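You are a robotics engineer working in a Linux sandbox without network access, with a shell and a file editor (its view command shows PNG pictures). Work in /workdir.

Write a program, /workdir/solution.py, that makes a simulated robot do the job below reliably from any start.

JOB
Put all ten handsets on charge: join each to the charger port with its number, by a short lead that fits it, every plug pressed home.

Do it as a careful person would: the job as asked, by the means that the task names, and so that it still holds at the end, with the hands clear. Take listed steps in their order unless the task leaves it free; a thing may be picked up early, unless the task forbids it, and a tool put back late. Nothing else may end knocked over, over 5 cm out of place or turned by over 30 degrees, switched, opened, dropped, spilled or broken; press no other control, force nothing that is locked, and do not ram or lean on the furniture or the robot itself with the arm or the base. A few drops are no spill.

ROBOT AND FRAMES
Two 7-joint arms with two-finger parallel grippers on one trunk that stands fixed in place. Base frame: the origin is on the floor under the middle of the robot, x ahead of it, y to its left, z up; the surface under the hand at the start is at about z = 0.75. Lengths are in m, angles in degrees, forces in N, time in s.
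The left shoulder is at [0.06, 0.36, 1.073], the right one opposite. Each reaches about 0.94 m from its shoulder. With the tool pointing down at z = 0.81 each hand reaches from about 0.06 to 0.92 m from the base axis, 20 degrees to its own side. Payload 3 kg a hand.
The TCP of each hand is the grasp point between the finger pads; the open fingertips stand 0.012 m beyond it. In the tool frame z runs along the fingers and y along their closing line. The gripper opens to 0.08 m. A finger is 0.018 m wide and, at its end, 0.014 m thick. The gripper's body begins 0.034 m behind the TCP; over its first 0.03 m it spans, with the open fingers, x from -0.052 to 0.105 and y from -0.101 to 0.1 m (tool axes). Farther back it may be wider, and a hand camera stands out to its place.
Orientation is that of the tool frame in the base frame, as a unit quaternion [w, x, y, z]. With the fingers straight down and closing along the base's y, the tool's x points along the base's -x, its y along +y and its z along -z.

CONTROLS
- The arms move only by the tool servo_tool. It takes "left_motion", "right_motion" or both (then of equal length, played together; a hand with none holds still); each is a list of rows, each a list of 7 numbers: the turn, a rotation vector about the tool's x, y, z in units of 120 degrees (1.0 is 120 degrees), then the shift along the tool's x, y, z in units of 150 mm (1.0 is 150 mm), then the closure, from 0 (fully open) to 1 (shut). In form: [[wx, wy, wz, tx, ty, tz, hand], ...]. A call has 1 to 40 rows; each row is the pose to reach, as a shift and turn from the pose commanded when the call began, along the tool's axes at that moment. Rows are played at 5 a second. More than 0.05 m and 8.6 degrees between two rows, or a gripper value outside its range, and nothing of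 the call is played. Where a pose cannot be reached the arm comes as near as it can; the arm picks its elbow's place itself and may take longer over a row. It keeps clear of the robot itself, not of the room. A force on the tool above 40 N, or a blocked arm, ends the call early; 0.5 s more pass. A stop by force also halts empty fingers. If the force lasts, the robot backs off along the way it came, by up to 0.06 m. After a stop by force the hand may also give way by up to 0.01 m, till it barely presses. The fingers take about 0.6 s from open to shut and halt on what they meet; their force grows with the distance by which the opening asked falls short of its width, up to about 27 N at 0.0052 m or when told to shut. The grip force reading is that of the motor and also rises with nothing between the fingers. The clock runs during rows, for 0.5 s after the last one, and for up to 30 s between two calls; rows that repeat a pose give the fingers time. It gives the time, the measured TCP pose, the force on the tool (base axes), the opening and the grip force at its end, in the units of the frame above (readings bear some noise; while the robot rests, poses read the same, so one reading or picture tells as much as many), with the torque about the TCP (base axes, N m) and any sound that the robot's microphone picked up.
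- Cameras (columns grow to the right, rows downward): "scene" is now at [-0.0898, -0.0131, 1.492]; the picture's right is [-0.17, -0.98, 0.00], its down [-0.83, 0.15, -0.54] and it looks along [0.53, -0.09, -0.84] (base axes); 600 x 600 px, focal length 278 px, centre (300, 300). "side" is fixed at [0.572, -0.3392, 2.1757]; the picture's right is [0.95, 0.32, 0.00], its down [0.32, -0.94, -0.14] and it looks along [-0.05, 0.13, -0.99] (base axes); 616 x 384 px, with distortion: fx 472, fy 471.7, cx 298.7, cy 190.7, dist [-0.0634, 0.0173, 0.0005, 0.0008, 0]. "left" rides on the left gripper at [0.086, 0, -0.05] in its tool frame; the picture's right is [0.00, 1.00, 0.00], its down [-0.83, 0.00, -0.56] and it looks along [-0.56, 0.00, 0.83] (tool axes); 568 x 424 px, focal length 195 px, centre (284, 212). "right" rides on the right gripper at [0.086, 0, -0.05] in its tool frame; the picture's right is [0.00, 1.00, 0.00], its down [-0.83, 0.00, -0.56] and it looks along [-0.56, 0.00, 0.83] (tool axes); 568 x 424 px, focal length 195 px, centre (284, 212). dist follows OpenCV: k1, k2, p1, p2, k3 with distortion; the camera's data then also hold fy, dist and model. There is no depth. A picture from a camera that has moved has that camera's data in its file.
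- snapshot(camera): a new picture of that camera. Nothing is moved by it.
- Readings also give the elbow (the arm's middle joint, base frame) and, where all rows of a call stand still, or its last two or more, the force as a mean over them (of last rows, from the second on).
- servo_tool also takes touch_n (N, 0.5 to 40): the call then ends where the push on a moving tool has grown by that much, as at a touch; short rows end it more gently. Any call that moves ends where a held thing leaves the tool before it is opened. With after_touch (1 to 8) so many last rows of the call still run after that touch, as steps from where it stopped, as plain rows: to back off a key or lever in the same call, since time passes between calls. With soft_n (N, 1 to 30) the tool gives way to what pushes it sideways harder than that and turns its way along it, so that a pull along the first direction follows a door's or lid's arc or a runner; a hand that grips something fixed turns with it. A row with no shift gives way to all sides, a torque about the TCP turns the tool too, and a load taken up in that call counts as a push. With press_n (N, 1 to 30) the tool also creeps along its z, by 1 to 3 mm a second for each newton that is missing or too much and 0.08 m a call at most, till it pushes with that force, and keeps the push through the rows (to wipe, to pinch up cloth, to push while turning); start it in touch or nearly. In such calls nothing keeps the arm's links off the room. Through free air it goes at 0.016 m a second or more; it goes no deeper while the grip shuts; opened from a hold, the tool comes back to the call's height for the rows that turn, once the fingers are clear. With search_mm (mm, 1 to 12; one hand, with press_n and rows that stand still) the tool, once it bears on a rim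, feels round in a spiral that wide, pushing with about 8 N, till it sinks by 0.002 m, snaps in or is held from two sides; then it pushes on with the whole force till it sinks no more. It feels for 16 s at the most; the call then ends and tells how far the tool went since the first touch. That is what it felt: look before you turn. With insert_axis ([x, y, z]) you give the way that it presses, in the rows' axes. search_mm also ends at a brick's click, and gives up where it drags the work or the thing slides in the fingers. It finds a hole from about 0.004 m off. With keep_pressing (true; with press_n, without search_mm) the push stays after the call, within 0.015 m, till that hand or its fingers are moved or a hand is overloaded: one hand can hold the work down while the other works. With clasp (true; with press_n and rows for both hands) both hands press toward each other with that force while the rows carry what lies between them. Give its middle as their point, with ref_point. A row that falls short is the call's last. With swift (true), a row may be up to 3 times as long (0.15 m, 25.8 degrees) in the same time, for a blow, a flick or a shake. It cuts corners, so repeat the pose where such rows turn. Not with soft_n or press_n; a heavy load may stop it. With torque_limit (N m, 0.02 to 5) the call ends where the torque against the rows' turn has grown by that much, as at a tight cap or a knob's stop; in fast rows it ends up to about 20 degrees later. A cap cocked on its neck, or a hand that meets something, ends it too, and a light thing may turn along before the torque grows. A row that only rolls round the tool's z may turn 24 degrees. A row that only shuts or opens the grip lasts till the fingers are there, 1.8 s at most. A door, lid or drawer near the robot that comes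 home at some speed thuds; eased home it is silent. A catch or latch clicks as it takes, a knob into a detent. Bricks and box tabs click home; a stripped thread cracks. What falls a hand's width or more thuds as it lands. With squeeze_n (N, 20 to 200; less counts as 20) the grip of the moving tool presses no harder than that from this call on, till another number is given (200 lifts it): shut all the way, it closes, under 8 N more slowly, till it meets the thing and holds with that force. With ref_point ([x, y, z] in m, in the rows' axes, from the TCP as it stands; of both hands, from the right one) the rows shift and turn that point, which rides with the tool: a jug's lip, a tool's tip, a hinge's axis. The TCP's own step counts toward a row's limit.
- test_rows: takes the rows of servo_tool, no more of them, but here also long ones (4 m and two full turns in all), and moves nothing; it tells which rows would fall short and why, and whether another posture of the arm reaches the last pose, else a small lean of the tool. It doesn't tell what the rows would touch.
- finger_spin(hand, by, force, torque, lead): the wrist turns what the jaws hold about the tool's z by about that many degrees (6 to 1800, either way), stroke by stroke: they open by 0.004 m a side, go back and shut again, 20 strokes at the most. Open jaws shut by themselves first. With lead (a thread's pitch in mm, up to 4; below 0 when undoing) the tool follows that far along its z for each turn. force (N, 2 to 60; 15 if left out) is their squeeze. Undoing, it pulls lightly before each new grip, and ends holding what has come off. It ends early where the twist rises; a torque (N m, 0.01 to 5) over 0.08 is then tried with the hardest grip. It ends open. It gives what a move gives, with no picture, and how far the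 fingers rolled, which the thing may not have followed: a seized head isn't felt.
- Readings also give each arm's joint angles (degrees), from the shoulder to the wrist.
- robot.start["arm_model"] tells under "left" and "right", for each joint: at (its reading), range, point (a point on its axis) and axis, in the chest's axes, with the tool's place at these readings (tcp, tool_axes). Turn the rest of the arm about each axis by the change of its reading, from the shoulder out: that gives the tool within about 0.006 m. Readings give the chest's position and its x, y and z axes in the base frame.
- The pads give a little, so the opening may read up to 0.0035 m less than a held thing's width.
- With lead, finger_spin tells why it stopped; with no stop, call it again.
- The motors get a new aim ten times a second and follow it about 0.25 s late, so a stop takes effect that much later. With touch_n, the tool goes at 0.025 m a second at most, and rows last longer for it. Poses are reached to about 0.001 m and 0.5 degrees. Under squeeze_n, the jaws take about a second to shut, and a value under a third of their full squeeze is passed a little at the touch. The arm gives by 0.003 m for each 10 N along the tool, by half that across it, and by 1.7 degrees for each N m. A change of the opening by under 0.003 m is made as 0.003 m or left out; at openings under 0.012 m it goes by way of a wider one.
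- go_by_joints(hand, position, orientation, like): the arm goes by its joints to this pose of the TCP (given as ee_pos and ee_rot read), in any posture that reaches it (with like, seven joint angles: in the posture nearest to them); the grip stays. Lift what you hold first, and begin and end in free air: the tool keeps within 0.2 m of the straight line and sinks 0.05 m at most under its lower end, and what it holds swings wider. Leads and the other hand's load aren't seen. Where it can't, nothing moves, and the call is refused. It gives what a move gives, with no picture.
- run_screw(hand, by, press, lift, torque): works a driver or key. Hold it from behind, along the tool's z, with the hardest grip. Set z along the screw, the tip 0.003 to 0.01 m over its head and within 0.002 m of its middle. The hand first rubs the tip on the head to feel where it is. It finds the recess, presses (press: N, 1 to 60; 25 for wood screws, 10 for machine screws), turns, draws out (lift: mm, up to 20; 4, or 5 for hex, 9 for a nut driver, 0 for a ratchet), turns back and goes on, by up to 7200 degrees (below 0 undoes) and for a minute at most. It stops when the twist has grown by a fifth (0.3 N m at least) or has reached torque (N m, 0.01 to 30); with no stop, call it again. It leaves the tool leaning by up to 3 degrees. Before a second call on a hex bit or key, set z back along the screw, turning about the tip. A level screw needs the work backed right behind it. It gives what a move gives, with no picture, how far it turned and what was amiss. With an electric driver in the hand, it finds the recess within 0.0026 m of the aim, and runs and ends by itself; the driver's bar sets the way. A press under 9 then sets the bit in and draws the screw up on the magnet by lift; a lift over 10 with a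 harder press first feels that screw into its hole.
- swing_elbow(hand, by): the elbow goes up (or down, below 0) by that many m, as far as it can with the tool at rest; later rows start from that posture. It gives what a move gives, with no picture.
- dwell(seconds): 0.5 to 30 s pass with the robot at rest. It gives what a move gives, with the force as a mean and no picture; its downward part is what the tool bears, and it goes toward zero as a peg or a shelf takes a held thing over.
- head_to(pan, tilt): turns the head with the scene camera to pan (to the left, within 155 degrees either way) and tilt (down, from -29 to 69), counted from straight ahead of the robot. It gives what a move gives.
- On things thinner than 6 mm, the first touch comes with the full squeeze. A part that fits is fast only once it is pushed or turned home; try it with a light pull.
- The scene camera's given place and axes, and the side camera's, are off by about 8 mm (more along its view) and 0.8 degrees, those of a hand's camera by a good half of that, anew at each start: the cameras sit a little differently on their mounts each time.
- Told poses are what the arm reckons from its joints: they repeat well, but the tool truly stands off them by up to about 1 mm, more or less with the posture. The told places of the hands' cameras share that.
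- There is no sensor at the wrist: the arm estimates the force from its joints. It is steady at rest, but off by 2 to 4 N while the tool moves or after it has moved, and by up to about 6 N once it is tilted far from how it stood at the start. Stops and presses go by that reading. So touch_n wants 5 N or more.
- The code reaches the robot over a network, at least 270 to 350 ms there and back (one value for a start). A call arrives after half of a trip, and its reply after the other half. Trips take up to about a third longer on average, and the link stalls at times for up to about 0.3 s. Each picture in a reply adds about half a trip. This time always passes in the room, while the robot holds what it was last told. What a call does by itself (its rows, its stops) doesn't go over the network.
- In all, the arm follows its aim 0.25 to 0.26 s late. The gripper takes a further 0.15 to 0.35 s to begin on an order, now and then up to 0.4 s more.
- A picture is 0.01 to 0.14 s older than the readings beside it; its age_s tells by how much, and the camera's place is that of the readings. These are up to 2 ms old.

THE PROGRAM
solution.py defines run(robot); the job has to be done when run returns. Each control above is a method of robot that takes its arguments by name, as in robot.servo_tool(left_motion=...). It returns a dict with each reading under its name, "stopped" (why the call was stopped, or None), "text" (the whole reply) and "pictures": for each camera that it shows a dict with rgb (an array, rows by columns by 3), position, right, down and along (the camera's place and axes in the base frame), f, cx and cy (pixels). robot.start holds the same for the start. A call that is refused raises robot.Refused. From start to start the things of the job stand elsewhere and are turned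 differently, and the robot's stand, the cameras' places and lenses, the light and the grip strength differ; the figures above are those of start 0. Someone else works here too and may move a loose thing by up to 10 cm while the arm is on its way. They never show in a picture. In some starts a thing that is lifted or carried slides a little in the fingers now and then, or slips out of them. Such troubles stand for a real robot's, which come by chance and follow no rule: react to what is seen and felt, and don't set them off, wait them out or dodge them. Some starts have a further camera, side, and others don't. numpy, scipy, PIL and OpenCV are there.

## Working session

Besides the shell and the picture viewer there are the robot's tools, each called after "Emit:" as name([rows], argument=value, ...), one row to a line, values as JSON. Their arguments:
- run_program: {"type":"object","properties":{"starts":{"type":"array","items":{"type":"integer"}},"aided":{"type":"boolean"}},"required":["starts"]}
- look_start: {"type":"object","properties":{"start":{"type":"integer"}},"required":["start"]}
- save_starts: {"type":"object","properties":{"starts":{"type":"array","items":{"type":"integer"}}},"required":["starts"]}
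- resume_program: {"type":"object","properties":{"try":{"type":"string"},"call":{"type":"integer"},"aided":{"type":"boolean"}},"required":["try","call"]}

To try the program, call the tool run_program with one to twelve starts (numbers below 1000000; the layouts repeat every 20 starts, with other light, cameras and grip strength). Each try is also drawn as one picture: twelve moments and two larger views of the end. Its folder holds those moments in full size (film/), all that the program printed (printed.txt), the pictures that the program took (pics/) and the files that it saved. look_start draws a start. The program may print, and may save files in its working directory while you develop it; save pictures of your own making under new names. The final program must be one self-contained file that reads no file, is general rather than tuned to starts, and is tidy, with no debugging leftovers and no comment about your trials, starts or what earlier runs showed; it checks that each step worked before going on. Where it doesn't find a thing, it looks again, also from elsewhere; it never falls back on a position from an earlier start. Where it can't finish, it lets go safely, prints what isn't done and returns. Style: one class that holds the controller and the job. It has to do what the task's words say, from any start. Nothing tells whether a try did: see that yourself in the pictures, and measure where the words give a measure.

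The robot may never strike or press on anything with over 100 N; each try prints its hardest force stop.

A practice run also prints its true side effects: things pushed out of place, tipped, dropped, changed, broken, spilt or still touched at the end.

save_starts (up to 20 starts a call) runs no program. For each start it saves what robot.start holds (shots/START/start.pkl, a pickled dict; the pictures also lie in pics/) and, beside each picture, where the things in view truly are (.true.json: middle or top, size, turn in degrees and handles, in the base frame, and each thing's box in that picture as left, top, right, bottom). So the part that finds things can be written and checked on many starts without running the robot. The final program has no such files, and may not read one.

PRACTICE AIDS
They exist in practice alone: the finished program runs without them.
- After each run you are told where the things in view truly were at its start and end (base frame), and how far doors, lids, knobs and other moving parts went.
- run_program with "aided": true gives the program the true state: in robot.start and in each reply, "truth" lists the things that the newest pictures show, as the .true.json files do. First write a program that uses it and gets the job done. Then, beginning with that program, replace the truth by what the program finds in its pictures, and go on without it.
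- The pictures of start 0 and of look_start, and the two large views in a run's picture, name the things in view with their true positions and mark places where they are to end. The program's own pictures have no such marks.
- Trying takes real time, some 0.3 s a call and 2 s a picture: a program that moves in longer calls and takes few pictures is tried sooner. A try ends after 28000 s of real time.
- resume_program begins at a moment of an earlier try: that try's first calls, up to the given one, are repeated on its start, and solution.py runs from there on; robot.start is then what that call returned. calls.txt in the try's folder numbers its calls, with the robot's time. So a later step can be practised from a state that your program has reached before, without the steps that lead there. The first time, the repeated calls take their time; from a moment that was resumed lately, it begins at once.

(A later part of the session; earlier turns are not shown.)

View /workdir/tmp/m.png

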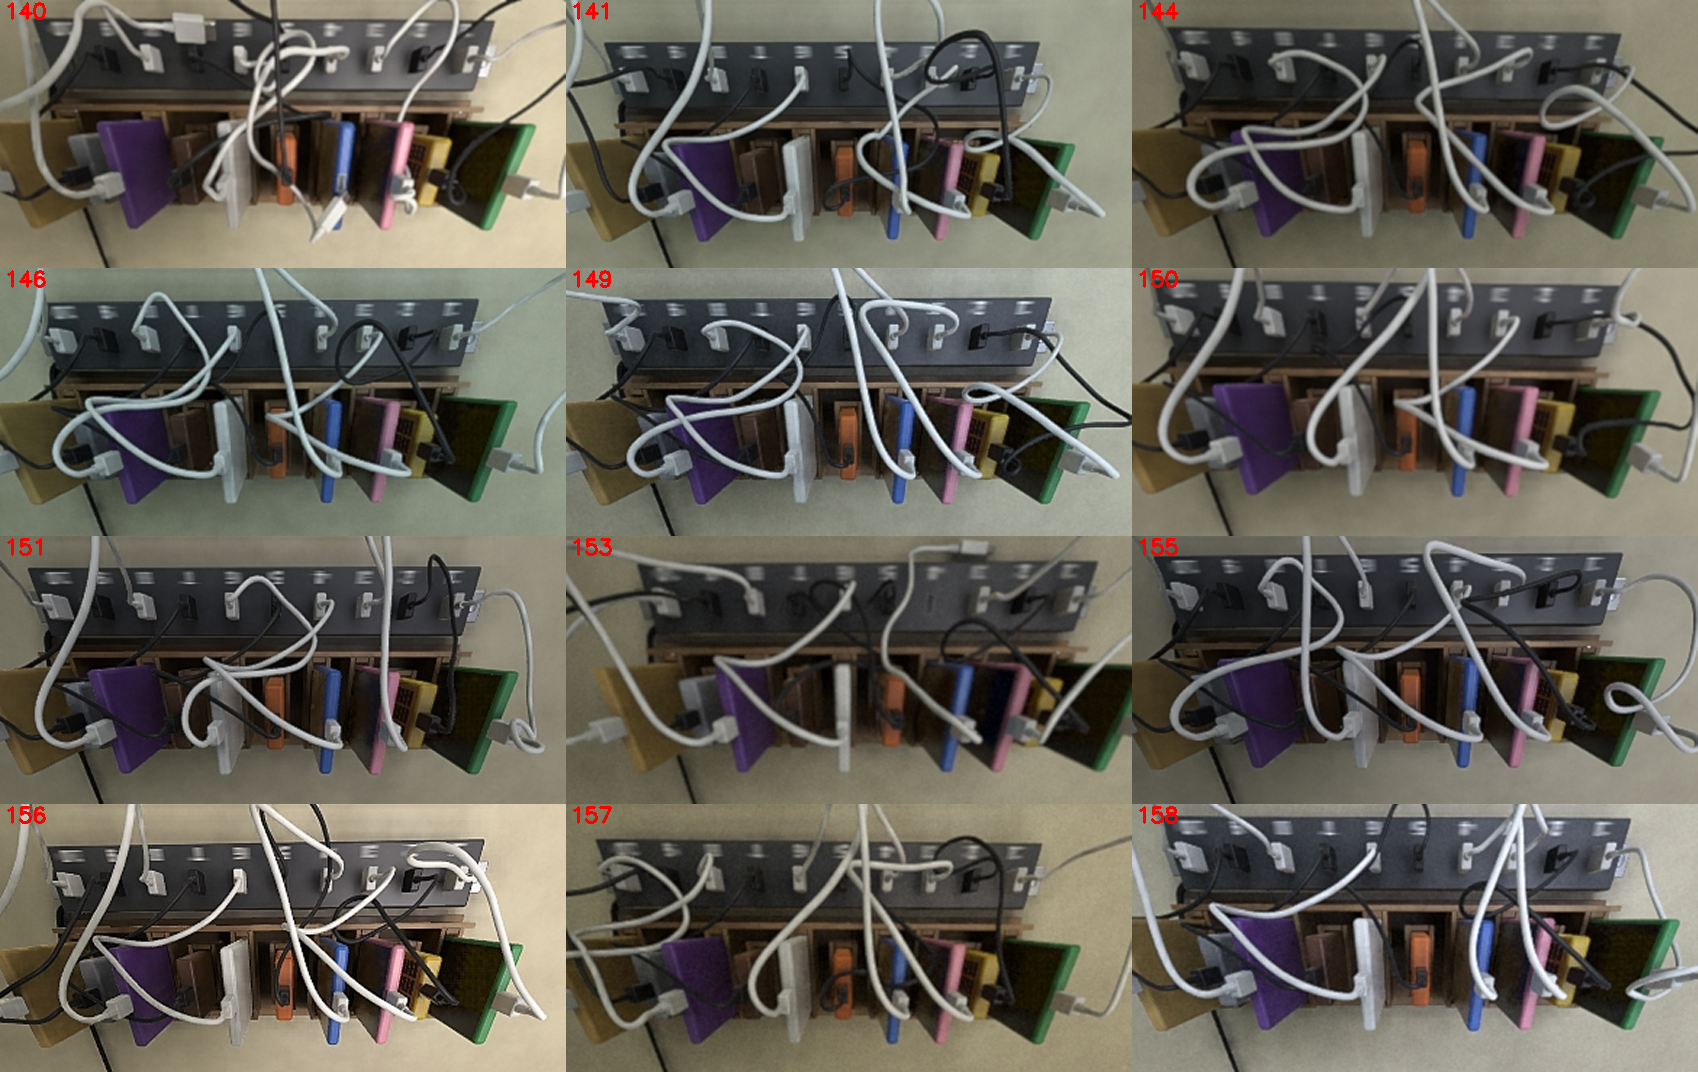

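```bash
cd /workdir; cat src/*.py | cmp - solution.py && echo same; cp solution.py tmp/final_f3.py; rm -rf tmp/src_f3; cp -r src tmp/src_f3; wc solution.py; python3 -c "import ast;ast.parse(open('solution.py').read())"; diff tmp/final_f2.py solution.py
```

```text
same
 1647 11418 90557 solution.py
700c700,701
<         """The poses that lead up from this one to where the hand is over everything, with room to turn."""
---
>         """The poses that lead up from this one to where the hand is over everything, with room to turn, and to swing
>         back if the arm reaches far across."""
703c704,705
<         poses = [pose, top, (self.place(min(u, BACK - 0.14), max(v, RIGHT + 0.14), z), pose[1])]
---
>         room = 0.14 if swing(self.arms[hand], top[0]) < 33 else 0.22
>         poses = [pose, top, (self.place(min(u, BACK - room), max(v, RIGHT + 0.14), z), pose[1])]
1069c1071
<         """Lift a lead and bring it round the station to a pose in front."""
---
>         """Lift a lead and bring it round the station to a pose in front. Another may come along and drop there."""
1070a1073
>         self.changed.add('front')
1463a1467,1479
>     def doubt(self, slot, plug, wide_plugs):
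>         """What speaks against a small plug being the free end of the lead in this slot's port: its cable doesn't end
>         there, it lay there before, or its cable runs along or even up to a loose wide plug's."""
>         cable = course(plug)
>         shifts = [np.linalg.norm(plug.middle - before.middle) for plugs in self.loose.values() for before in plugs
>                   if before.colour == plug.colour and abs(wound(plug.yaw - before.yaw)) < 30]
>         joined = any(distances(one.middle[None], course(other))[0] < 0.015
>                      for wide in wide_plugs for one, other in ((plug, wide), (wide, plug))
>                      if np.linalg.norm(plug.middle - wide.middle) > 0.03)
>         return (distances(slot.port[None], cable[-1:])[0] + 0.15 * (min(shifts, default=1) < 0.02) + 0.2 * joined
>                 + 0.1 * any(contact(plug, wide) > 0.05 for wide in wide_plugs)
>                 + 0.1 * ((plug.face - slot.port) @ heading(plug.yaw) < 0))
> 
1466,1471d1481
<         def doubt(plug):
<             known = any(np.linalg.norm(plug.middle - p.middle) < 0.006 for plugs in self.loose.values() for p in plugs)
<             loose = any((distances(course(plug), course(p)) < 0.004).sum() > 10 for p in seen if p.kind == 'wide')
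<             inward = (plug.face - slot.port) @ heading(plug.yaw) < 0
<             return distances(slot.port[None], course(plug))[0] + 0.1 * inward + 0.15 * known + 0.3 * loose
< 
1477,1478c1487,1489
<             ends = [p for p in seen
<                     if p.kind != 'wide' and np.linalg.norm(p.face - slot.port) < 0.29 and doubt(p) < 0.25]
---
>             ends = [(self.doubt(slot, plug, [other for other in seen if other.kind == 'wide']), plug) for plug in seen
>                     if plug.kind != 'wide' and np.linalg.norm(plug.face - slot.port) < 0.29]
>             ends = [(doubt - 0.3 * plug.score, plug) for doubt, plug in ends if doubt < 0.25]
1480c1491
<                 return min(ends, key=lambda plug: doubt(plug) - 0.3 * plug.score)
---
>                 return min(ends, key=lambda end: end[0])[1]
1485a1497,1498
>             if plug and not 15 < (plug.yaw - self.yaw) % 360 < 245:     # turning it round would sweep the station
>                 plug = None
```

Emit:
run_program(starts=[160,162,163,165,167,168,172,173,174,177,178,179])

```text
start 160: the program ran to its end; ended at 2043 s after 970 calls; force stops 1, the hardest at 40 N; side effects: none; picture: runs/065_start160/film.png
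truly, at the start (base frame, m): short white lead middle [0.637, 0.218, 0.752]; wide white plug middle [0.585, 0.145, 0.754], turned -2.0 degrees; narrow white plug middle [0.627, 0.15, 0.753], turned 107.0 degrees; short black lead middle [0.364, -0.5, 0.752]; wide black plug middle [0.348, -0.411, 0.754], turned 87.0 degrees; round-pin black plug middle [0.39, -0.414, 0.754], turned -109.0 degrees; short white lead middle [0.52, 0.238, 0.752]; wide white plug middle [0.5, 0.15, 0.754], turned -89.0 degrees; narrow white plug middle [0.542, 0.151, 0.753], turned 93.0 degrees; short white lead middle [0.38, 0.23, 0.756]; wide white plug middle [0.338, 0.153, 0.754], turned -105.0 degrees; narrow white plug middle [0.378, 0.142, 0.753], turned -79.0 degrees; short black lead middle [0.67, -0.495, 0.752]; wide black plug middle [0.67, -0.404, 0.754], turned 77.0 degrees; round-pin black plug middle [0.711, -0.414, 0.754], turned -118.0 degrees; short white lead middle [0.57, -0.426, 0.752]
truly, at the end (base frame, m): short white lead middle [0.515, 0.084, 0.877]; wide white plug middle [0.482, 0.067, 0.79], turned -89.0 degrees; narrow white plug middle [0.558, 0.068, 0.914], turned -90.0 degrees; short black lead middle [0.529, -0.273, 0.871]; wide black plug middle [0.482, -0.237, 0.79], turned -90.0 degrees; round-pin black plug middle [0.558, -0.236, 0.884], turned -90.0 degrees; short white lead middle [0.489, -0.064, 0.908]; wide white plug middle [0.482, -0.047, 0.79], turned -90.0 degrees; narrow white plug middle [0.558, -0.046, 0.914], turned 89.0 degrees; short white lead middle [0.505, -0.246, 0.878]; wide white plug middle [0.482, -0.274, 0.79], turned -89.0 degrees; narrow white plug middle [0.558, -0.274, 0.914], turned 89.0 degrees; short black lead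 middle [0.513, -0.009, 0.883]; wide black plug middle [0.482, 0.03, 0.79], turned -90.0 degrees; round-pin black plug middle [0.558, 0.03, 0.884], turned -90.0 degrees; short white lead middle [0.51, 0.008, 0.877]
handset 7: stopped in row 7 (right hand): the force on the tool passed its limit at 40 N (the readings are from after the stop); the commanded pose is now the measured one
All plugs were pressed home.

start 162: the program ran to its end; ended at 1985 s after 972 calls; force stops 0; side effects: none; picture: runs/065_start162/film.png
truly, at the start (base frame, m): short white lead middle [0.672, 0.269, 0.752]; wide white plug middle [0.676, 0.179, 0.754], turned -73.0 degrees; narrow white plug middle [0.717, 0.191, 0.753], turned 109.0 degrees; short black lead middle [0.332, -0.504, 0.752]; wide black plug middle [0.315, -0.415, 0.754], turned 88.0 degrees; round-pin black plug middle [0.357, -0.417, 0.754], turned -107.0 degrees; short white lead middle [0.537, 0.278, 0.752]; wide white plug middle [0.516, 0.191, 0.754], turned -89.0 degrees; narrow white plug middle [0.558, 0.191, 0.753], turned 93.0 degrees; short white lead middle [0.335, 0.163, 0.752]; wide white plug middle [0.331, 0.071, 0.754], turned -82.0 degrees; narrow white plug middle [0.373, 0.084, 0.753], turned 99.0 degrees; short black lead middle [0.665, -0.471, 0.753]; wide black plug middle [0.674, -0.384, 0.754], turned 32.0 degrees; round-pin black plug middle [0.711, -0.391, 0.754], turned -43.0 degrees; short white lead middle [0.614, -0.462, 0.753]
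truly, at the end (base frame, m): short white lead middle [0.485, 0.076, 0.903]; wide white plug middle [0.482, 0.068, 0.79], turned -89.0 degrees; narrow white plug middle [0.558, 0.068, 0.914], turned 90.0 degrees; short black lead middle [0.526, -0.27, 0.871]; wide black plug middle [0.482, -0.236, 0.79], turned -90.0 degrees; round-pin black plug middle [0.558, -0.236, 0.884], turned -90.0 degrees; short white lead middle [0.515, -0.156, 0.884]; wide white plug middle [0.482, -0.122, 0.789], turned -89.0 degrees; narrow white plug middle [0.558, -0.122, 0.914], turned 90.0 degrees; short white lead middle [0.488, -0.29, 0.908]; wide white plug middle [0.482, -0.274, 0.79], turned -89.0 degrees; narrow white plug middle [0.558, -0.274, 0.914], turned 89.0 degrees; short black lead middle [0.503, 0.019, 0.881]; wide black plug middle [0.483, 0.03, 0.79], turned -90.0 degrees; round-pin black plug middle [0.558, 0.03, 0.884], turned -90.0 degrees; short white lead middle [0.508, 0.025, 0.881]
All plugs were pressed home.

start 163: the program ran to its end; ended at 1967 s after 969 calls; force stops 0; side effects: none; picture: runs/065_start163/film.png
truly, at the start (base frame, m): short white lead middle [0.542, 0.193, 0.753]; wide white plug middle [0.548, 0.101, 0.754], turned -37.0 degrees; narrow white plug middle [0.586, 0.119, 0.753], turned -50.0 degrees; short black lead middle [0.346, -0.429, 0.752]; wide black plug middle [0.318, -0.358, 0.754], turned 101.0 degrees; round-pin black plug middle [0.354, -0.337, 0.754], turned -108.0 degrees; short white lead middle [0.478, 0.259, 0.752]; wide white plug middle [0.475, 0.169, 0.754], turned -78.0 degrees; narrow white plug middle [0.516, 0.178, 0.753], turned 107.0 degrees; short white lead middle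 [0.386, 0.065, 0.752]; wide white plug middle [0.323, 0.002, 0.754], turned -122.0 degrees; narrow white plug middle [0.358, -0.02, 0.753], turned 62.0 degrees; short black lead middle [0.594, -0.455, 0.753]; wide black plug middle [0.608, -0.365, 0.754], turned 60.0 degrees; round-pin black plug middle [0.644, -0.385, 0.754], turned -174.0 degrees; short white lead middle [0.6, -0.557, 0.752]
truly, at the end (base frame, m): short white lead middle [0.438, 0.037, 0.901]; wide white plug middle [0.432, 0.018, 0.79], turned -90.0 degrees; narrow white plug middle [0.508, 0.018, 0.914], turned 90.0 degrees; short black lead middle [0.499, -0.276, 0.859]; wide black plug middle [0.432, -0.286, 0.789], turned -90.0 degrees; round-pin black plug middle [0.508, -0.286, 0.884], turned 90.0 degrees; short white lead middle [0.449, -0.148, 0.897]; wide white plug middle [0.433, -0.172, 0.79], turned -90.0 degrees; narrow white plug middle [0.509, -0.172, 0.914], turned 89.0 degrees; short white lead middle [0.44, -0.306, 0.903]; wide white plug middle [0.432, -0.324, 0.79], turned -90.0 degrees; narrow white plug middle [0.508, -0.324, 0.914], turned 89.0 degrees; short black lead middle [0.449, -0.135, 0.888]; wide black plug middle [0.432, -0.134, 0.79], turned -90.0 degrees; round-pin black plug middle [0.508, -0.134, 0.883], turned -90.0 degrees; short white lead middle [0.454, -0.078, 0.907]
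All plugs were pressed home.

start 165: the program ran to its end; ended at 4360 s after 2195 calls; force stops 0; side effects: cs lead7 a on the floor; cs lead7 b on the floor; picture: runs/065_start165/film.png
truly, at the start (base frame, m): short white lead middle [0.638, 0.206, 0.752]; wide white plug middle [0.616, 0.119, 0.754], turned -101.0 degrees; narrow white plug middle [0.658, 0.119, 0.753], turned 92.0 degrees; short black lead middle [0.332, -0.512, 0.752]; wide black plug middle [0.277, -0.44, 0.754], turned 114.0 degrees; round-pin black plug middle [0.315, -0.423, 0.754], turned -105.0 degrees; short white lead middle [0.448, 0.19, 0.752]; wide white plug middle [0.46, 0.101, 0.754], turned -39.0 degrees; narrow white plug middle [0.499, 0.117, 0.753], turned 108.0 degrees; short white lead middle [0.348, 0.185, 0.753]; wide white plug middle [0.292, 0.113, 0.754], turned 24.0 degrees; narrow white plug middle [0.33, 0.1, 0.753], turned -11.0 degrees; short black lead middle [0.642, -0.401, 0.752]; wide black plug middle [0.626, -0.312, 0.754], turned 86.0 degrees; round-pin black plug middle [0.668, -0.314, 0.754], turned -108.0 degrees; short white lead middle [0.591, -0.528, 0.752]
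truly, at the end (base frame, m): short white lead middle [0.437, -0.115, 0.888]; wide white plug middle [0.432, -0.096, 0.79], turned 91.0 degrees; narrow white plug middle [0.508, -0.097, 0.914], turned 90.0 degrees; short black lead middle [0.473, -0.32, 0.874]; wide black plug middle [0.432, -0.286, 0.789], turned -89.0 degrees; round-pin black plug middle [0.508, -0.286, 0.884], turned -90.0 degrees; short white lead middle [0.435, -0.262, 0.895]; wide white plug middle [0.432, -0.248, 0.79], turned -89.0 degrees; narrow white plug middle [0.508, -0.248, 0.914], turned 89.0 degrees; short white lead middle [0.454, -0.151, 0.883]; wide white plug middle [0.432, -0.172, 0.79], turned 90.0 degrees; narrow white plug middle [0.51, -0.172, 0.915], turned 90.0 degrees; short black lead middle [0.465, -0.049, 0.889]; wide black plug middle [0.432, -0.02, 0.79], turned -89.0 degrees; round-pin black plug middle [0.508, -0.02, 0.884], turned -91.0 degrees; short white lead middle [0.473, -0.088, 0.898]
handset 10: the plug was not taken over
handset 10: stopped in row 3 (left hand): the force on the tool changed by as much as was asked; the commanded pose now lies on the row's line, as far along as the tool got
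handset 4: the plug was not taken over
handset 1: the plug is not where it was seen
handset 1: the plug is not where it was seen
handset 1: no loose white lead was found
handset 1: no loose white lead was found
handset 1: no loose white lead was found
handset 1: no loose white lead was found
handset 1: no loose white lead was found
handset 1: no loose white lead was found
handset 1: no loose white lead was found
handset 1: no loose white lead was found
handset 1: no loose white lead was found
handset 1: no loose white lead was found
handset 1: no loose white lead was found
handset 1: no loose white lead was found
handset 1: no loose white lead was found
handset 1: no loose white lead was found
Not on charge: handsets [1].

start 167: the program ran to its end; ended at 2184 s after 1023 calls; force stops 0; side effects: none; picture: runs/065_start167/film.png
truly, at the start (base frame, m): short white lead middle [0.552, 0.292, 0.752]; wide white plug middle [0.519, 0.208, 0.754], turned 101.0 degrees; narrow white plug middle [0.561, 0.203, 0.753], turned -34.0 degrees; short black lead middle [0.271, -0.498, 0.752]; wide black plug middle [0.299, -0.411, 0.754], turned 59.0 degrees; round-pin black plug middle [0.335, -0.433, 0.754], turned -137.0 degrees; short white lead middle [0.468, 0.219, 0.752]; wide white plug middle [0.456, 0.13, 0.754], turned -84.0 degrees; narrow white plug middle [0.498, 0.135, 0.753], turned 99.0 degrees; short white lead middle [0.292, 0.189, 0.752]; wide white plug middle [0.269, 0.103, 0.754], turned -91.0 degrees; narrow white plug middle [0.311, 0.102, 0.753], turned 127.0 degrees; short black lead middle [0.615, -0.436, 0.752]; wide black plug middle [0.606, -0.342, 0.754], turned -60.0 degrees; round-pin black plug middle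 [0.644, -0.361, 0.754], turned -130.0 degrees; short white lead middle [0.521, -0.525, 0.753]
truly, at the end (base frame, m): short white lead middle [0.456, -0.093, 0.898]; wide white plug middle [0.432, -0.058, 0.79], turned -90.0 degrees; narrow white plug middle [0.508, -0.058, 0.914], turned 90.0 degrees; short black lead middle [0.478, -0.321, 0.871]; wide black plug middle [0.432, -0.286, 0.79], turned -90.0 degrees; round-pin black plug middle [0.508, -0.286, 0.884], turned -90.0 degrees; short white lead middle [0.443, -0.12, 0.905]; wide white plug middle [0.432, -0.096, 0.79], turned -89.0 degrees; narrow white plug middle [0.508, -0.096, 0.914], turned 90.0 degrees; short white lead middle [0.442, -0.227, 0.903]; wide white plug middle [0.432, -0.248, 0.79], turned -90.0 degrees; narrow white plug middle [0.509, -0.248, 0.914], turned 89.0 degrees; short black lead middle [0.463, -0.166, 0.89]; wide black plug middle [0.432, -0.134, 0.79], turned -90.0 degrees; round-pin black plug middle [0.508, -0.134, 0.883], turned -90.0 degrees; short white lead middle [0.471, -0.012, 0.895]
All plugs were pressed home.

start 168: the program ran to its end; ended at 2025 s after 970 calls; force stops 0; side effects: none; picture: runs/065_start168/film.png
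truly, at the start (base frame, m): short white lead middle [0.756, 0.183, 0.752]; wide white plug middle [0.734, 0.096, 0.754], turned -90.0 degrees; narrow white plug middle [0.776, 0.096, 0.753], turned 93.0 degrees; short black lead middle [0.482, -0.418, 0.754]; wide black plug middle [0.423, -0.352, 0.754], turned 111.0 degrees; round-pin black plug middle [0.459, -0.331, 0.754], turned -118.0 degrees; short white lead middle [0.608, 0.245, 0.752]; wide white plug middle [0.556, 0.172, 0.754], turned -112.0 degrees; narrow white plug middle [0.595, 0.156, 0.753], turned 71.0 degrees; short white lead middle [0.432, 0.098, 0.77]; wide white plug middle [0.397, 0.034, 0.754], turned -179.0 degrees; narrow white plug middle [0.437, 0.019, 0.753], turned -28.0 degrees; short black lead middle [0.755, -0.41, 0.752]; wide black plug middle [0.727, -0.324, 0.754], turned 92.0 degrees; round-pin black plug middle [0.769, -0.321, 0.754], turned -120.0 degrees; short white lead middle [0.721, -0.481, 0.752]
truly, at the end (base frame, m): short white lead middle [0.533, 0.016, 0.905]; wide white plug middle [0.532, 0.018, 0.79], turned -89.0 degrees; narrow white plug middle [0.608, 0.017, 0.914], turned 90.0 degrees; short black lead middle [0.55, -0.304, 0.881]; wide black plug middle [0.532, -0.286, 0.79], turned -90.0 degrees; short white lead middle [0.545, -0.122, 0.906]; wide white plug middle [0.532, -0.096, 0.79], turned -90.0 degrees; narrow white plug middle [0.608, -0.096, 0.914], turned 89.0 degrees; short white lead middle [0.543, -0.244, 0.895]; wide white plug middle [0.532, -0.248, 0.79], turned -90.0 degrees; narrow white plug middle [0.608, -0.248, 0.914], turned -90.0 degrees; short black lead middle [0.547, -0.028, 0.883]; wide black plug middle [0.532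, -0.02, 0.79], turned -90.0 degrees; round-pin black plug middle [0.608, -0.02, 0.884], turned -90.0 degrees; short white lead middle [0.565, -0.096, 0.897]; wide white plug middle [0.531, -0.058, 0.79], turned -90.0 degrees
All plugs were pressed home.

start 172: the program ran to its end; ended at 1892 s after 906 calls; force stops 0; side effects: none; picture: runs/065_start172/film.png
truly, at the start (base frame, m): short white lead middle [0.77, 0.212, 0.752]; wide white plug middle [0.72, 0.143, 0.754], turned -118.0 degrees; narrow white plug middle [0.755, 0.121, 0.753], turned 57.0 degrees; short black lead middle [0.4, -0.438, 0.752]; wide black plug middle [0.367, -0.354, 0.754], turned 98.0 degrees; round-pin black plug middle [0.409, -0.348, 0.754], turned -97.0 degrees; short white lead middle [0.623, 0.212, 0.753]; wide white plug middle [0.615, 0.122, 0.754], turned -140.0 degrees; narrow white plug middle [0.657, 0.13, 0.753], turned 140.0 degrees; short white lead middle [0.413, 0.122, 0.752]; wide white plug middle [0.389, 0.035, 0.754], turned -92.0 degrees; narrow white plug middle [0.431, 0.035, 0.753], turned 91.0 degrees; short black lead middle [0.759, -0.523, 0.752]; wide black plug middle [0.72, -0.442, 0.754], turned 102.0 degrees; round-pin black plug middle [0.761, -0.433, 0.754], turned -92.0 degrees; short white lead middle [0.61, -0.549, 0.754]
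truly, at the end (base frame, m): short white lead middle [0.534, 0.016, 0.903]; wide white plug middle [0.532, 0.018, 0.789], turned -89.0 degrees; narrow white plug middle [0.608, 0.018, 0.914], turned 90.0 degrees; short black lead middle [0.575, -0.323, 0.872]; wide black plug middle [0.532, -0.286, 0.789], turned -90.0 degrees; round-pin black plug middle [0.608, -0.286, 0.884], turned -90.0 degrees; short white lead middle [0.545, -0.273, 0.907]; wide white plug middle [0.532, -0.248, 0.79], turned -90.0 degrees; narrow white plug middle [0.608, -0.249, 0.914], turned 90.0 degrees; short white lead middle [0.553, -0.357, 0.888]; wide white plug middle [0.532, -0.324, 0.79], turned -89.0 degrees; narrow white plug middle [0.608, -0.324, 0.914], turned 90.0 degrees; short black lead middle [0.569, -0.249, 0.883]; wide black plug middle [0.532, -0.21, 0.79], turned -89.0 degrees; round-pin black plug middle [0.608, -0.21, 0.883], turned -90.0 degrees; short white lead middle [0.567, -0.098, 0.898]
All plugs were pressed home.

start 173: the program ran to its end; ended at 2238 s after 1044 calls; force stops 0; side effects: none; picture: runs/065_start173/film.png
truly, at the start (base frame, m): short white lead middle [0.769, 0.152, 0.752]; wide white plug middle [0.724, 0.076, 0.754], turned -113.0 degrees; narrow white plug middle [0.764, 0.062, 0.753], turned 69.0 degrees; short black lead middle [0.454, -0.532, 0.753]; wide black plug middle [0.393, -0.465, 0.755], turned 121.0 degrees; round-pin black plug middle [0.429, -0.446, 0.754], turned -27.0 degrees; short white lead middle [0.599, 0.205, 0.752]; wide white plug middle [0.584, 0.117, 0.754], turned -86.0 degrees; narrow white plug middle [0.626, 0.12, 0.753], turned 97.0 degrees; short white lead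 middle [0.366, 0.065, 0.752]; wide white plug middle [0.387, -0.022, 0.754], turned -63.0 degrees; narrow white plug middle [0.424, -0.003, 0.753], turned 122.0 degrees; short black lead middle [0.688, -0.632, 0.753]; wide black plug middle [0.668, -0.543, 0.754], turned 88.0 degrees; round-pin black plug middle [0.71, -0.544, 0.754], turned -6.0 degrees; short white lead middle [0.674, -0.564, 0.752]
truly, at the end (base frame, m): short white lead middle [0.543, -0.17, 0.905]; wide white plug middle [0.532, -0.146, 0.789], turned -89.0 degrees; narrow white plug middle [0.608, -0.146, 0.914], turned 89.0 degrees; short black lead middle [0.553, -0.367, 0.883]; wide black plug middle [0.532, -0.336, 0.79], turned 90.0 degrees; round-pin black plug middle [0.608, -0.336, 0.884], turned -90.0 degrees; short white lead middle [0.542, -0.241, 0.909]; wide white plug middle [0.532, -0.222, 0.791], turned -90.0 degrees; narrow white plug middle [0.609, -0.222, 0.914], turned 90.0 degrees; short white lead middle [0.55, -0.412, 0.895]; wide white plug middle [0.532, -0.374, 0.79], turned 90.0 degrees; narrow white plug middle [0.608, -0.374, 0.914], turned 89.0 degrees; short black lead middle [0.567, -0.108, 0.883]; wide black plug middle [0.532, -0.07, 0.79], turned -90.0 degrees; round-pin black plug middle [0.608, -0.07, 0.884], turned -90.0 degrees; short white lead middle [0.556, -0.008, 0.883]
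handset 4: stopped in row 5 (right hand): the held thing left the tool; the commanded pose is now the measured one
All plugs were pressed home.

start 174: the program ran to its end; ended at 1935 s after 931 calls; force stops 0; side effects: none; picture: runs/065_start174/film.png
truly, at the start (base frame, m): short white lead middle [0.614, 0.273, 0.752]; wide white plug middle [0.604, 0.184, 0.754], turned -82.0 degrees; narrow white plug middle [0.646, 0.19, 0.753], turned 100.0 degrees; short black lead middle [0.286, -0.426, 0.752]; wide black plug middle [0.317, -0.341, 0.754], turned 56.0 degrees; round-pin black plug middle [0.352, -0.364, 0.754], turned -138.0 degrees; short white lead middle [0.5, 0.226, 0.752]; wide white plug middle [0.468, 0.143, 0.754], turned -98.0 degrees; narrow white plug middle [0.509, 0.138, 0.753], turned 85.0 degrees; short white lead middle [0.304, 0.092, 0.752]; wide white plug middle [0.267, 0.01, 0.754], turned -100.0 degrees; narrow white plug middle [0.309, 0.002, 0.753], turned 82.0 degrees; short black lead middle [0.609, -0.446, 0.755]; wide black plug middle [0.608, -0.358, 0.754], turned 87.0 degrees; round-pin black plug middle [0.649, -0.365, 0.754], turned -169.0 degrees; short white lead middle [0.607, -0.514, 0.752]
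truly, at the end (base frame, m): short white lead middle [0.453, -0.091, 0.9]; wide white plug middle [0.432, -0.058, 0.79], turned -89.0 degrees; narrow white plug middle [0.508, -0.058, 0.914], turned 90.0 degrees; short black lead middle [0.475, -0.32, 0.871]; wide black plug middle [0.432, -0.286, 0.789], turned -90.0 degrees; short white lead middle [0.446, -0.123, 0.904]; wide white plug middle [0.432, -0.096, 0.79], turned -90.0 degrees; narrow white plug middle [0.509, -0.096, 0.914], turned 90.0 degrees; short white lead middle [0.436, -0.332, 0.907]; wide white plug middle [0.432, -0.324, 0.79], turned -89.0 degrees; narrow white plug middle [0.509, -0.324, 0.914], turned 89.0 degrees; short black lead middle [0.465, 0.016, 0.877]; wide black plug middle [0.432, -0.02, 0.79], turned -89.0 degrees; round-pin black plug middle [0.508, -0.02, 0.884], turned 90.0 degrees; short white lead middle [0.467, -0.013, 0.895]; wide white plug middle [0.432, 0.018, 0.79], turned -90.0 degrees
All plugs were pressed home.

start 177: the program ran to its end; ended at 1898 s after 930 calls; force stops 0; side effects: none; picture: runs/065_start177/film.png
truly, at the start (base frame, m): short white lead middle [0.656, 0.244, 0.752]; wide white plug middle [0.611, 0.167, 0.754], turned -104.0 degrees; narrow white plug middle [0.664, 0.152, 0.753], turned 101.0 degrees; short black lead middle [0.363, -0.414, 0.752]; wide black plug middle [0.316, -0.336, 0.754], turned 104.0 degrees; round-pin black plug middle [0.356, -0.324, 0.754], turned -81.0 degrees; short white lead middle [0.49, 0.205, 0.752]; wide white plug middle [0.504, 0.105, 0.754], turned -39.0 degrees; narrow white plug middle [0.546, 0.148, 0.753], turned 61.0 degrees; short white lead middle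 [0.288, 0.079, 0.752]; wide white plug middle [0.283, -0.01, 0.754], turned -80.0 degrees; narrow white plug middle [0.324, -0.002, 0.753], turned 103.0 degrees; short black lead middle [0.606, -0.445, 0.752]; wide black plug middle [0.611, -0.355, 0.754], turned 69.0 degrees; round-pin black plug middle [0.651, -0.366, 0.754], turned -120.0 degrees; short white lead middle [0.564, -0.546, 0.752]
truly, at the end (base frame, m): short white lead middle [0.442, 0.04, 0.897]; wide white plug middle [0.432, 0.018, 0.79], turned -90.0 degrees; narrow white plug middle [0.508, 0.018, 0.914], turned 90.0 degrees; short black lead middle [0.475, -0.171, 0.872]; wide black plug middle [0.432, -0.134, 0.789], turned -90.0 degrees; round-pin black plug middle [0.508, -0.134, 0.884], turned -90.0 degrees; short white lead middle [0.441, -0.115, 0.907]; wide white plug middle [0.432, -0.096, 0.79], turned -89.0 degrees; narrow white plug middle [0.508, -0.096, 0.914], turned 90.0 degrees; short white lead middle [0.439, -0.312, 0.905]; wide white plug middle [0.432, -0.324, 0.79], turned -90.0 degrees; narrow white plug middle [0.508, -0.324, 0.914], turned 89.0 degrees; short black lead middle [0.5, -0.221, 0.859]; wide black plug middle [0.432, -0.21, 0.79], turned -89.0 degrees; round-pin black plug middle [0.508, -0.21, 0.884], turned 90.0 degrees; short white lead middle [0.45, -0.029, 0.901]
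All plugs were pressed home.

start 178: the program ran to its end; ended at 2054 s after 987 calls; force stops 0; side effects: none; picture: runs/065_start178/film.png
truly, at the start (base frame, m): short white lead middle [0.666, 0.039, 0.752]; wide white plug middle [0.614, -0.032, 0.754], turned -119.0 degrees; narrow white plug middle [0.652, -0.05, 0.753], turned 63.0 degrees; short black lead middle [0.335, -0.485, 0.752]; wide black plug middle [0.308, -0.399, 0.754], turned 94.0 degrees; round-pin black plug middle [0.349, -0.396, 0.754], turned -101.0 degrees; short white lead middle [0.469, 0.163, 0.752]; wide white plug middle [0.452, 0.075, 0.754], turned -87.0 degrees; narrow white plug middle [0.494, 0.078, 0.753], turned 96.0 degrees; short white lead middle [0.295, 0.178, 0.752]; wide white plug middle [0.271, 0.092, 0.754], turned -92.0 degrees; narrow white plug middle [0.313, 0.091, 0.753], turned 95.0 degrees; short black lead middle [0.614, -0.595, 0.752]; wide black plug middle [0.623, -0.505, 0.754], turned 66.0 degrees; round-pin black plug middle [0.662, -0.519, 0.754], turned -122.0 degrees; short white lead middle [0.608, -0.486, 0.752]
truly, at the end (base frame, m): short white lead middle [0.444, -0.141, 0.903]; wide white plug middle [0.431, -0.107, 0.792], turned -89.0 degrees; narrow white plug middle [0.508, -0.108, 0.914], turned 90.0 degrees; short black lead middle [0.475, -0.37, 0.87]; wide black plug middle [0.432, -0.336, 0.79], turned -90.0 degrees; round-pin black plug middle [0.508, -0.336, 0.884], turned -89.0 degrees; short white lead middle [0.448, -0.108, 0.889]; wide white plug middle [0.433, -0.146, 0.791], turned -90.0 degrees; narrow white plug middle [0.508, -0.146, 0.915], turned 89.0 degrees; short white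 lead middle [0.446, -0.374, 0.88]; wide white plug middle [0.432, -0.374, 0.79], turned -89.0 degrees; narrow white plug middle [0.508, -0.374, 0.914], turned 90.0 degrees; short black lead middle [0.467, -0.106, 0.888]; wide black plug middle [0.433, -0.07, 0.791], turned -89.0 degrees; round-pin black plug middle [0.508, -0.07, 0.883], turned -90.0 degrees; short white lead middle [0.49, -0.031, 0.891]
All plugs were pressed home.

start 179: the program ran to its end; ended at 1982 s after 968 calls; force stops 0; side effects: none; picture: runs/065_start179/film.png
truly, at the start (base frame, m): short white lead middle [0.657, 0.186, 0.752]; wide white plug middle [0.617, 0.106, 0.754], turned -103.0 degrees; narrow white plug middle [0.658, 0.096, 0.753], turned 80.0 degrees; short black lead middle [0.249, -0.35, 0.752]; wide black plug middle [0.279, -0.264, 0.754], turned 58.0 degrees; round-pin black plug middle [0.314, -0.287, 0.754], turned 157.0 degrees; short white lead middle [0.582, 0.241, 0.752]; wide white plug middle [0.531, 0.168, 0.754], turned -112.0 degrees; narrow white plug middle [0.57, 0.153, 0.753], turned 71.0 degrees; short white lead middle [0.332, 0.264, 0.752]; wide white plug middle [0.285, 0.188, 0.754], turned -108.0 degrees; narrow white plug middle [0.325, 0.175, 0.753], turned 86.0 degrees; short black lead middle [0.611, -0.491, 0.752]; wide black plug middle [0.625, -0.403, 0.754], turned 71.0 degrees; round-pin black plug middle [0.663, -0.416, 0.754], turned -128.0 degrees; short white lead middle [0.559, -0.492, 0.753]
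truly, at the end (base frame, m): short white lead middle [0.433, 0.073, 0.902]; wide white plug middle [0.432, 0.068, 0.79], turned -90.0 degrees; narrow white plug middle [0.508, 0.068, 0.914], turned 90.0 degrees; short black lead middle [0.477, -0.27, 0.87]; wide black plug middle [0.432, -0.236, 0.79], turned -90.0 degrees; round-pin black plug middle [0.508, -0.236, 0.884], turned -90.0 degrees; short white lead middle [0.457, -0.044, 0.892]; wide white plug middle [0.432, -0.008, 0.79], turned -90.0 degrees; narrow white plug middle [0.508, -0.009, 0.914], turned 90.0 degrees; short white lead middle [0.44, -0.254, 0.903]; wide white plug middle [0.432, -0.274, 0.79], turned -90.0 degrees; narrow white plug middle [0.509, -0.274, 0.914], turned 89.0 degrees; short black lead middle [0.476, 0.062, 0.877]; wide black plug middle [0.432, 0.03, 0.79], turned -90.0 degrees; round-pin black plug middle [0.508, 0.03, 0.883], turned 89.0 degrees; short white lead middle [0.473, -0.156, 0.895]
handset 7: the plug was not taken over
All plugs were pressed home.
```

```bash
cd /workdir; python3 dev/ends.py 065; cat dev/ends.py; ls runs/065_start178 runs/065_start178/film
```

```text
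exec(open('/workdir/dev/rp.py').read())
ims=[]
for d in sorted(glob.glob('/workdir/runs/'+sys.argv[1]+'_*')):
    P=fpics(os.path.basename(d)); f=list(P.values())[-5]
    im=cv2.resize(cv2.imread(f)[...,::-1][0:185,90:480],None,fx=1.45,fy=1.45,interpolation=cv2.INTER_CUBIC); cv2.putText(im,d[-3:],(4,18),0,0.7,(255,0,0),2); ims.append(im)
tile(ims,3)
runs/065_start178:
calls.txt
film
film.png
pics
printed.txt
solution.py

runs/065_start178/film:
00_0s.png
01_56s.png
02_118s.png
03_191s.png
04_300s.png
05_467s.png
06_753s.png
07_929s.png
08_1145s.png
09_1412s.png
10_1743s.png
11_2054s.png
```

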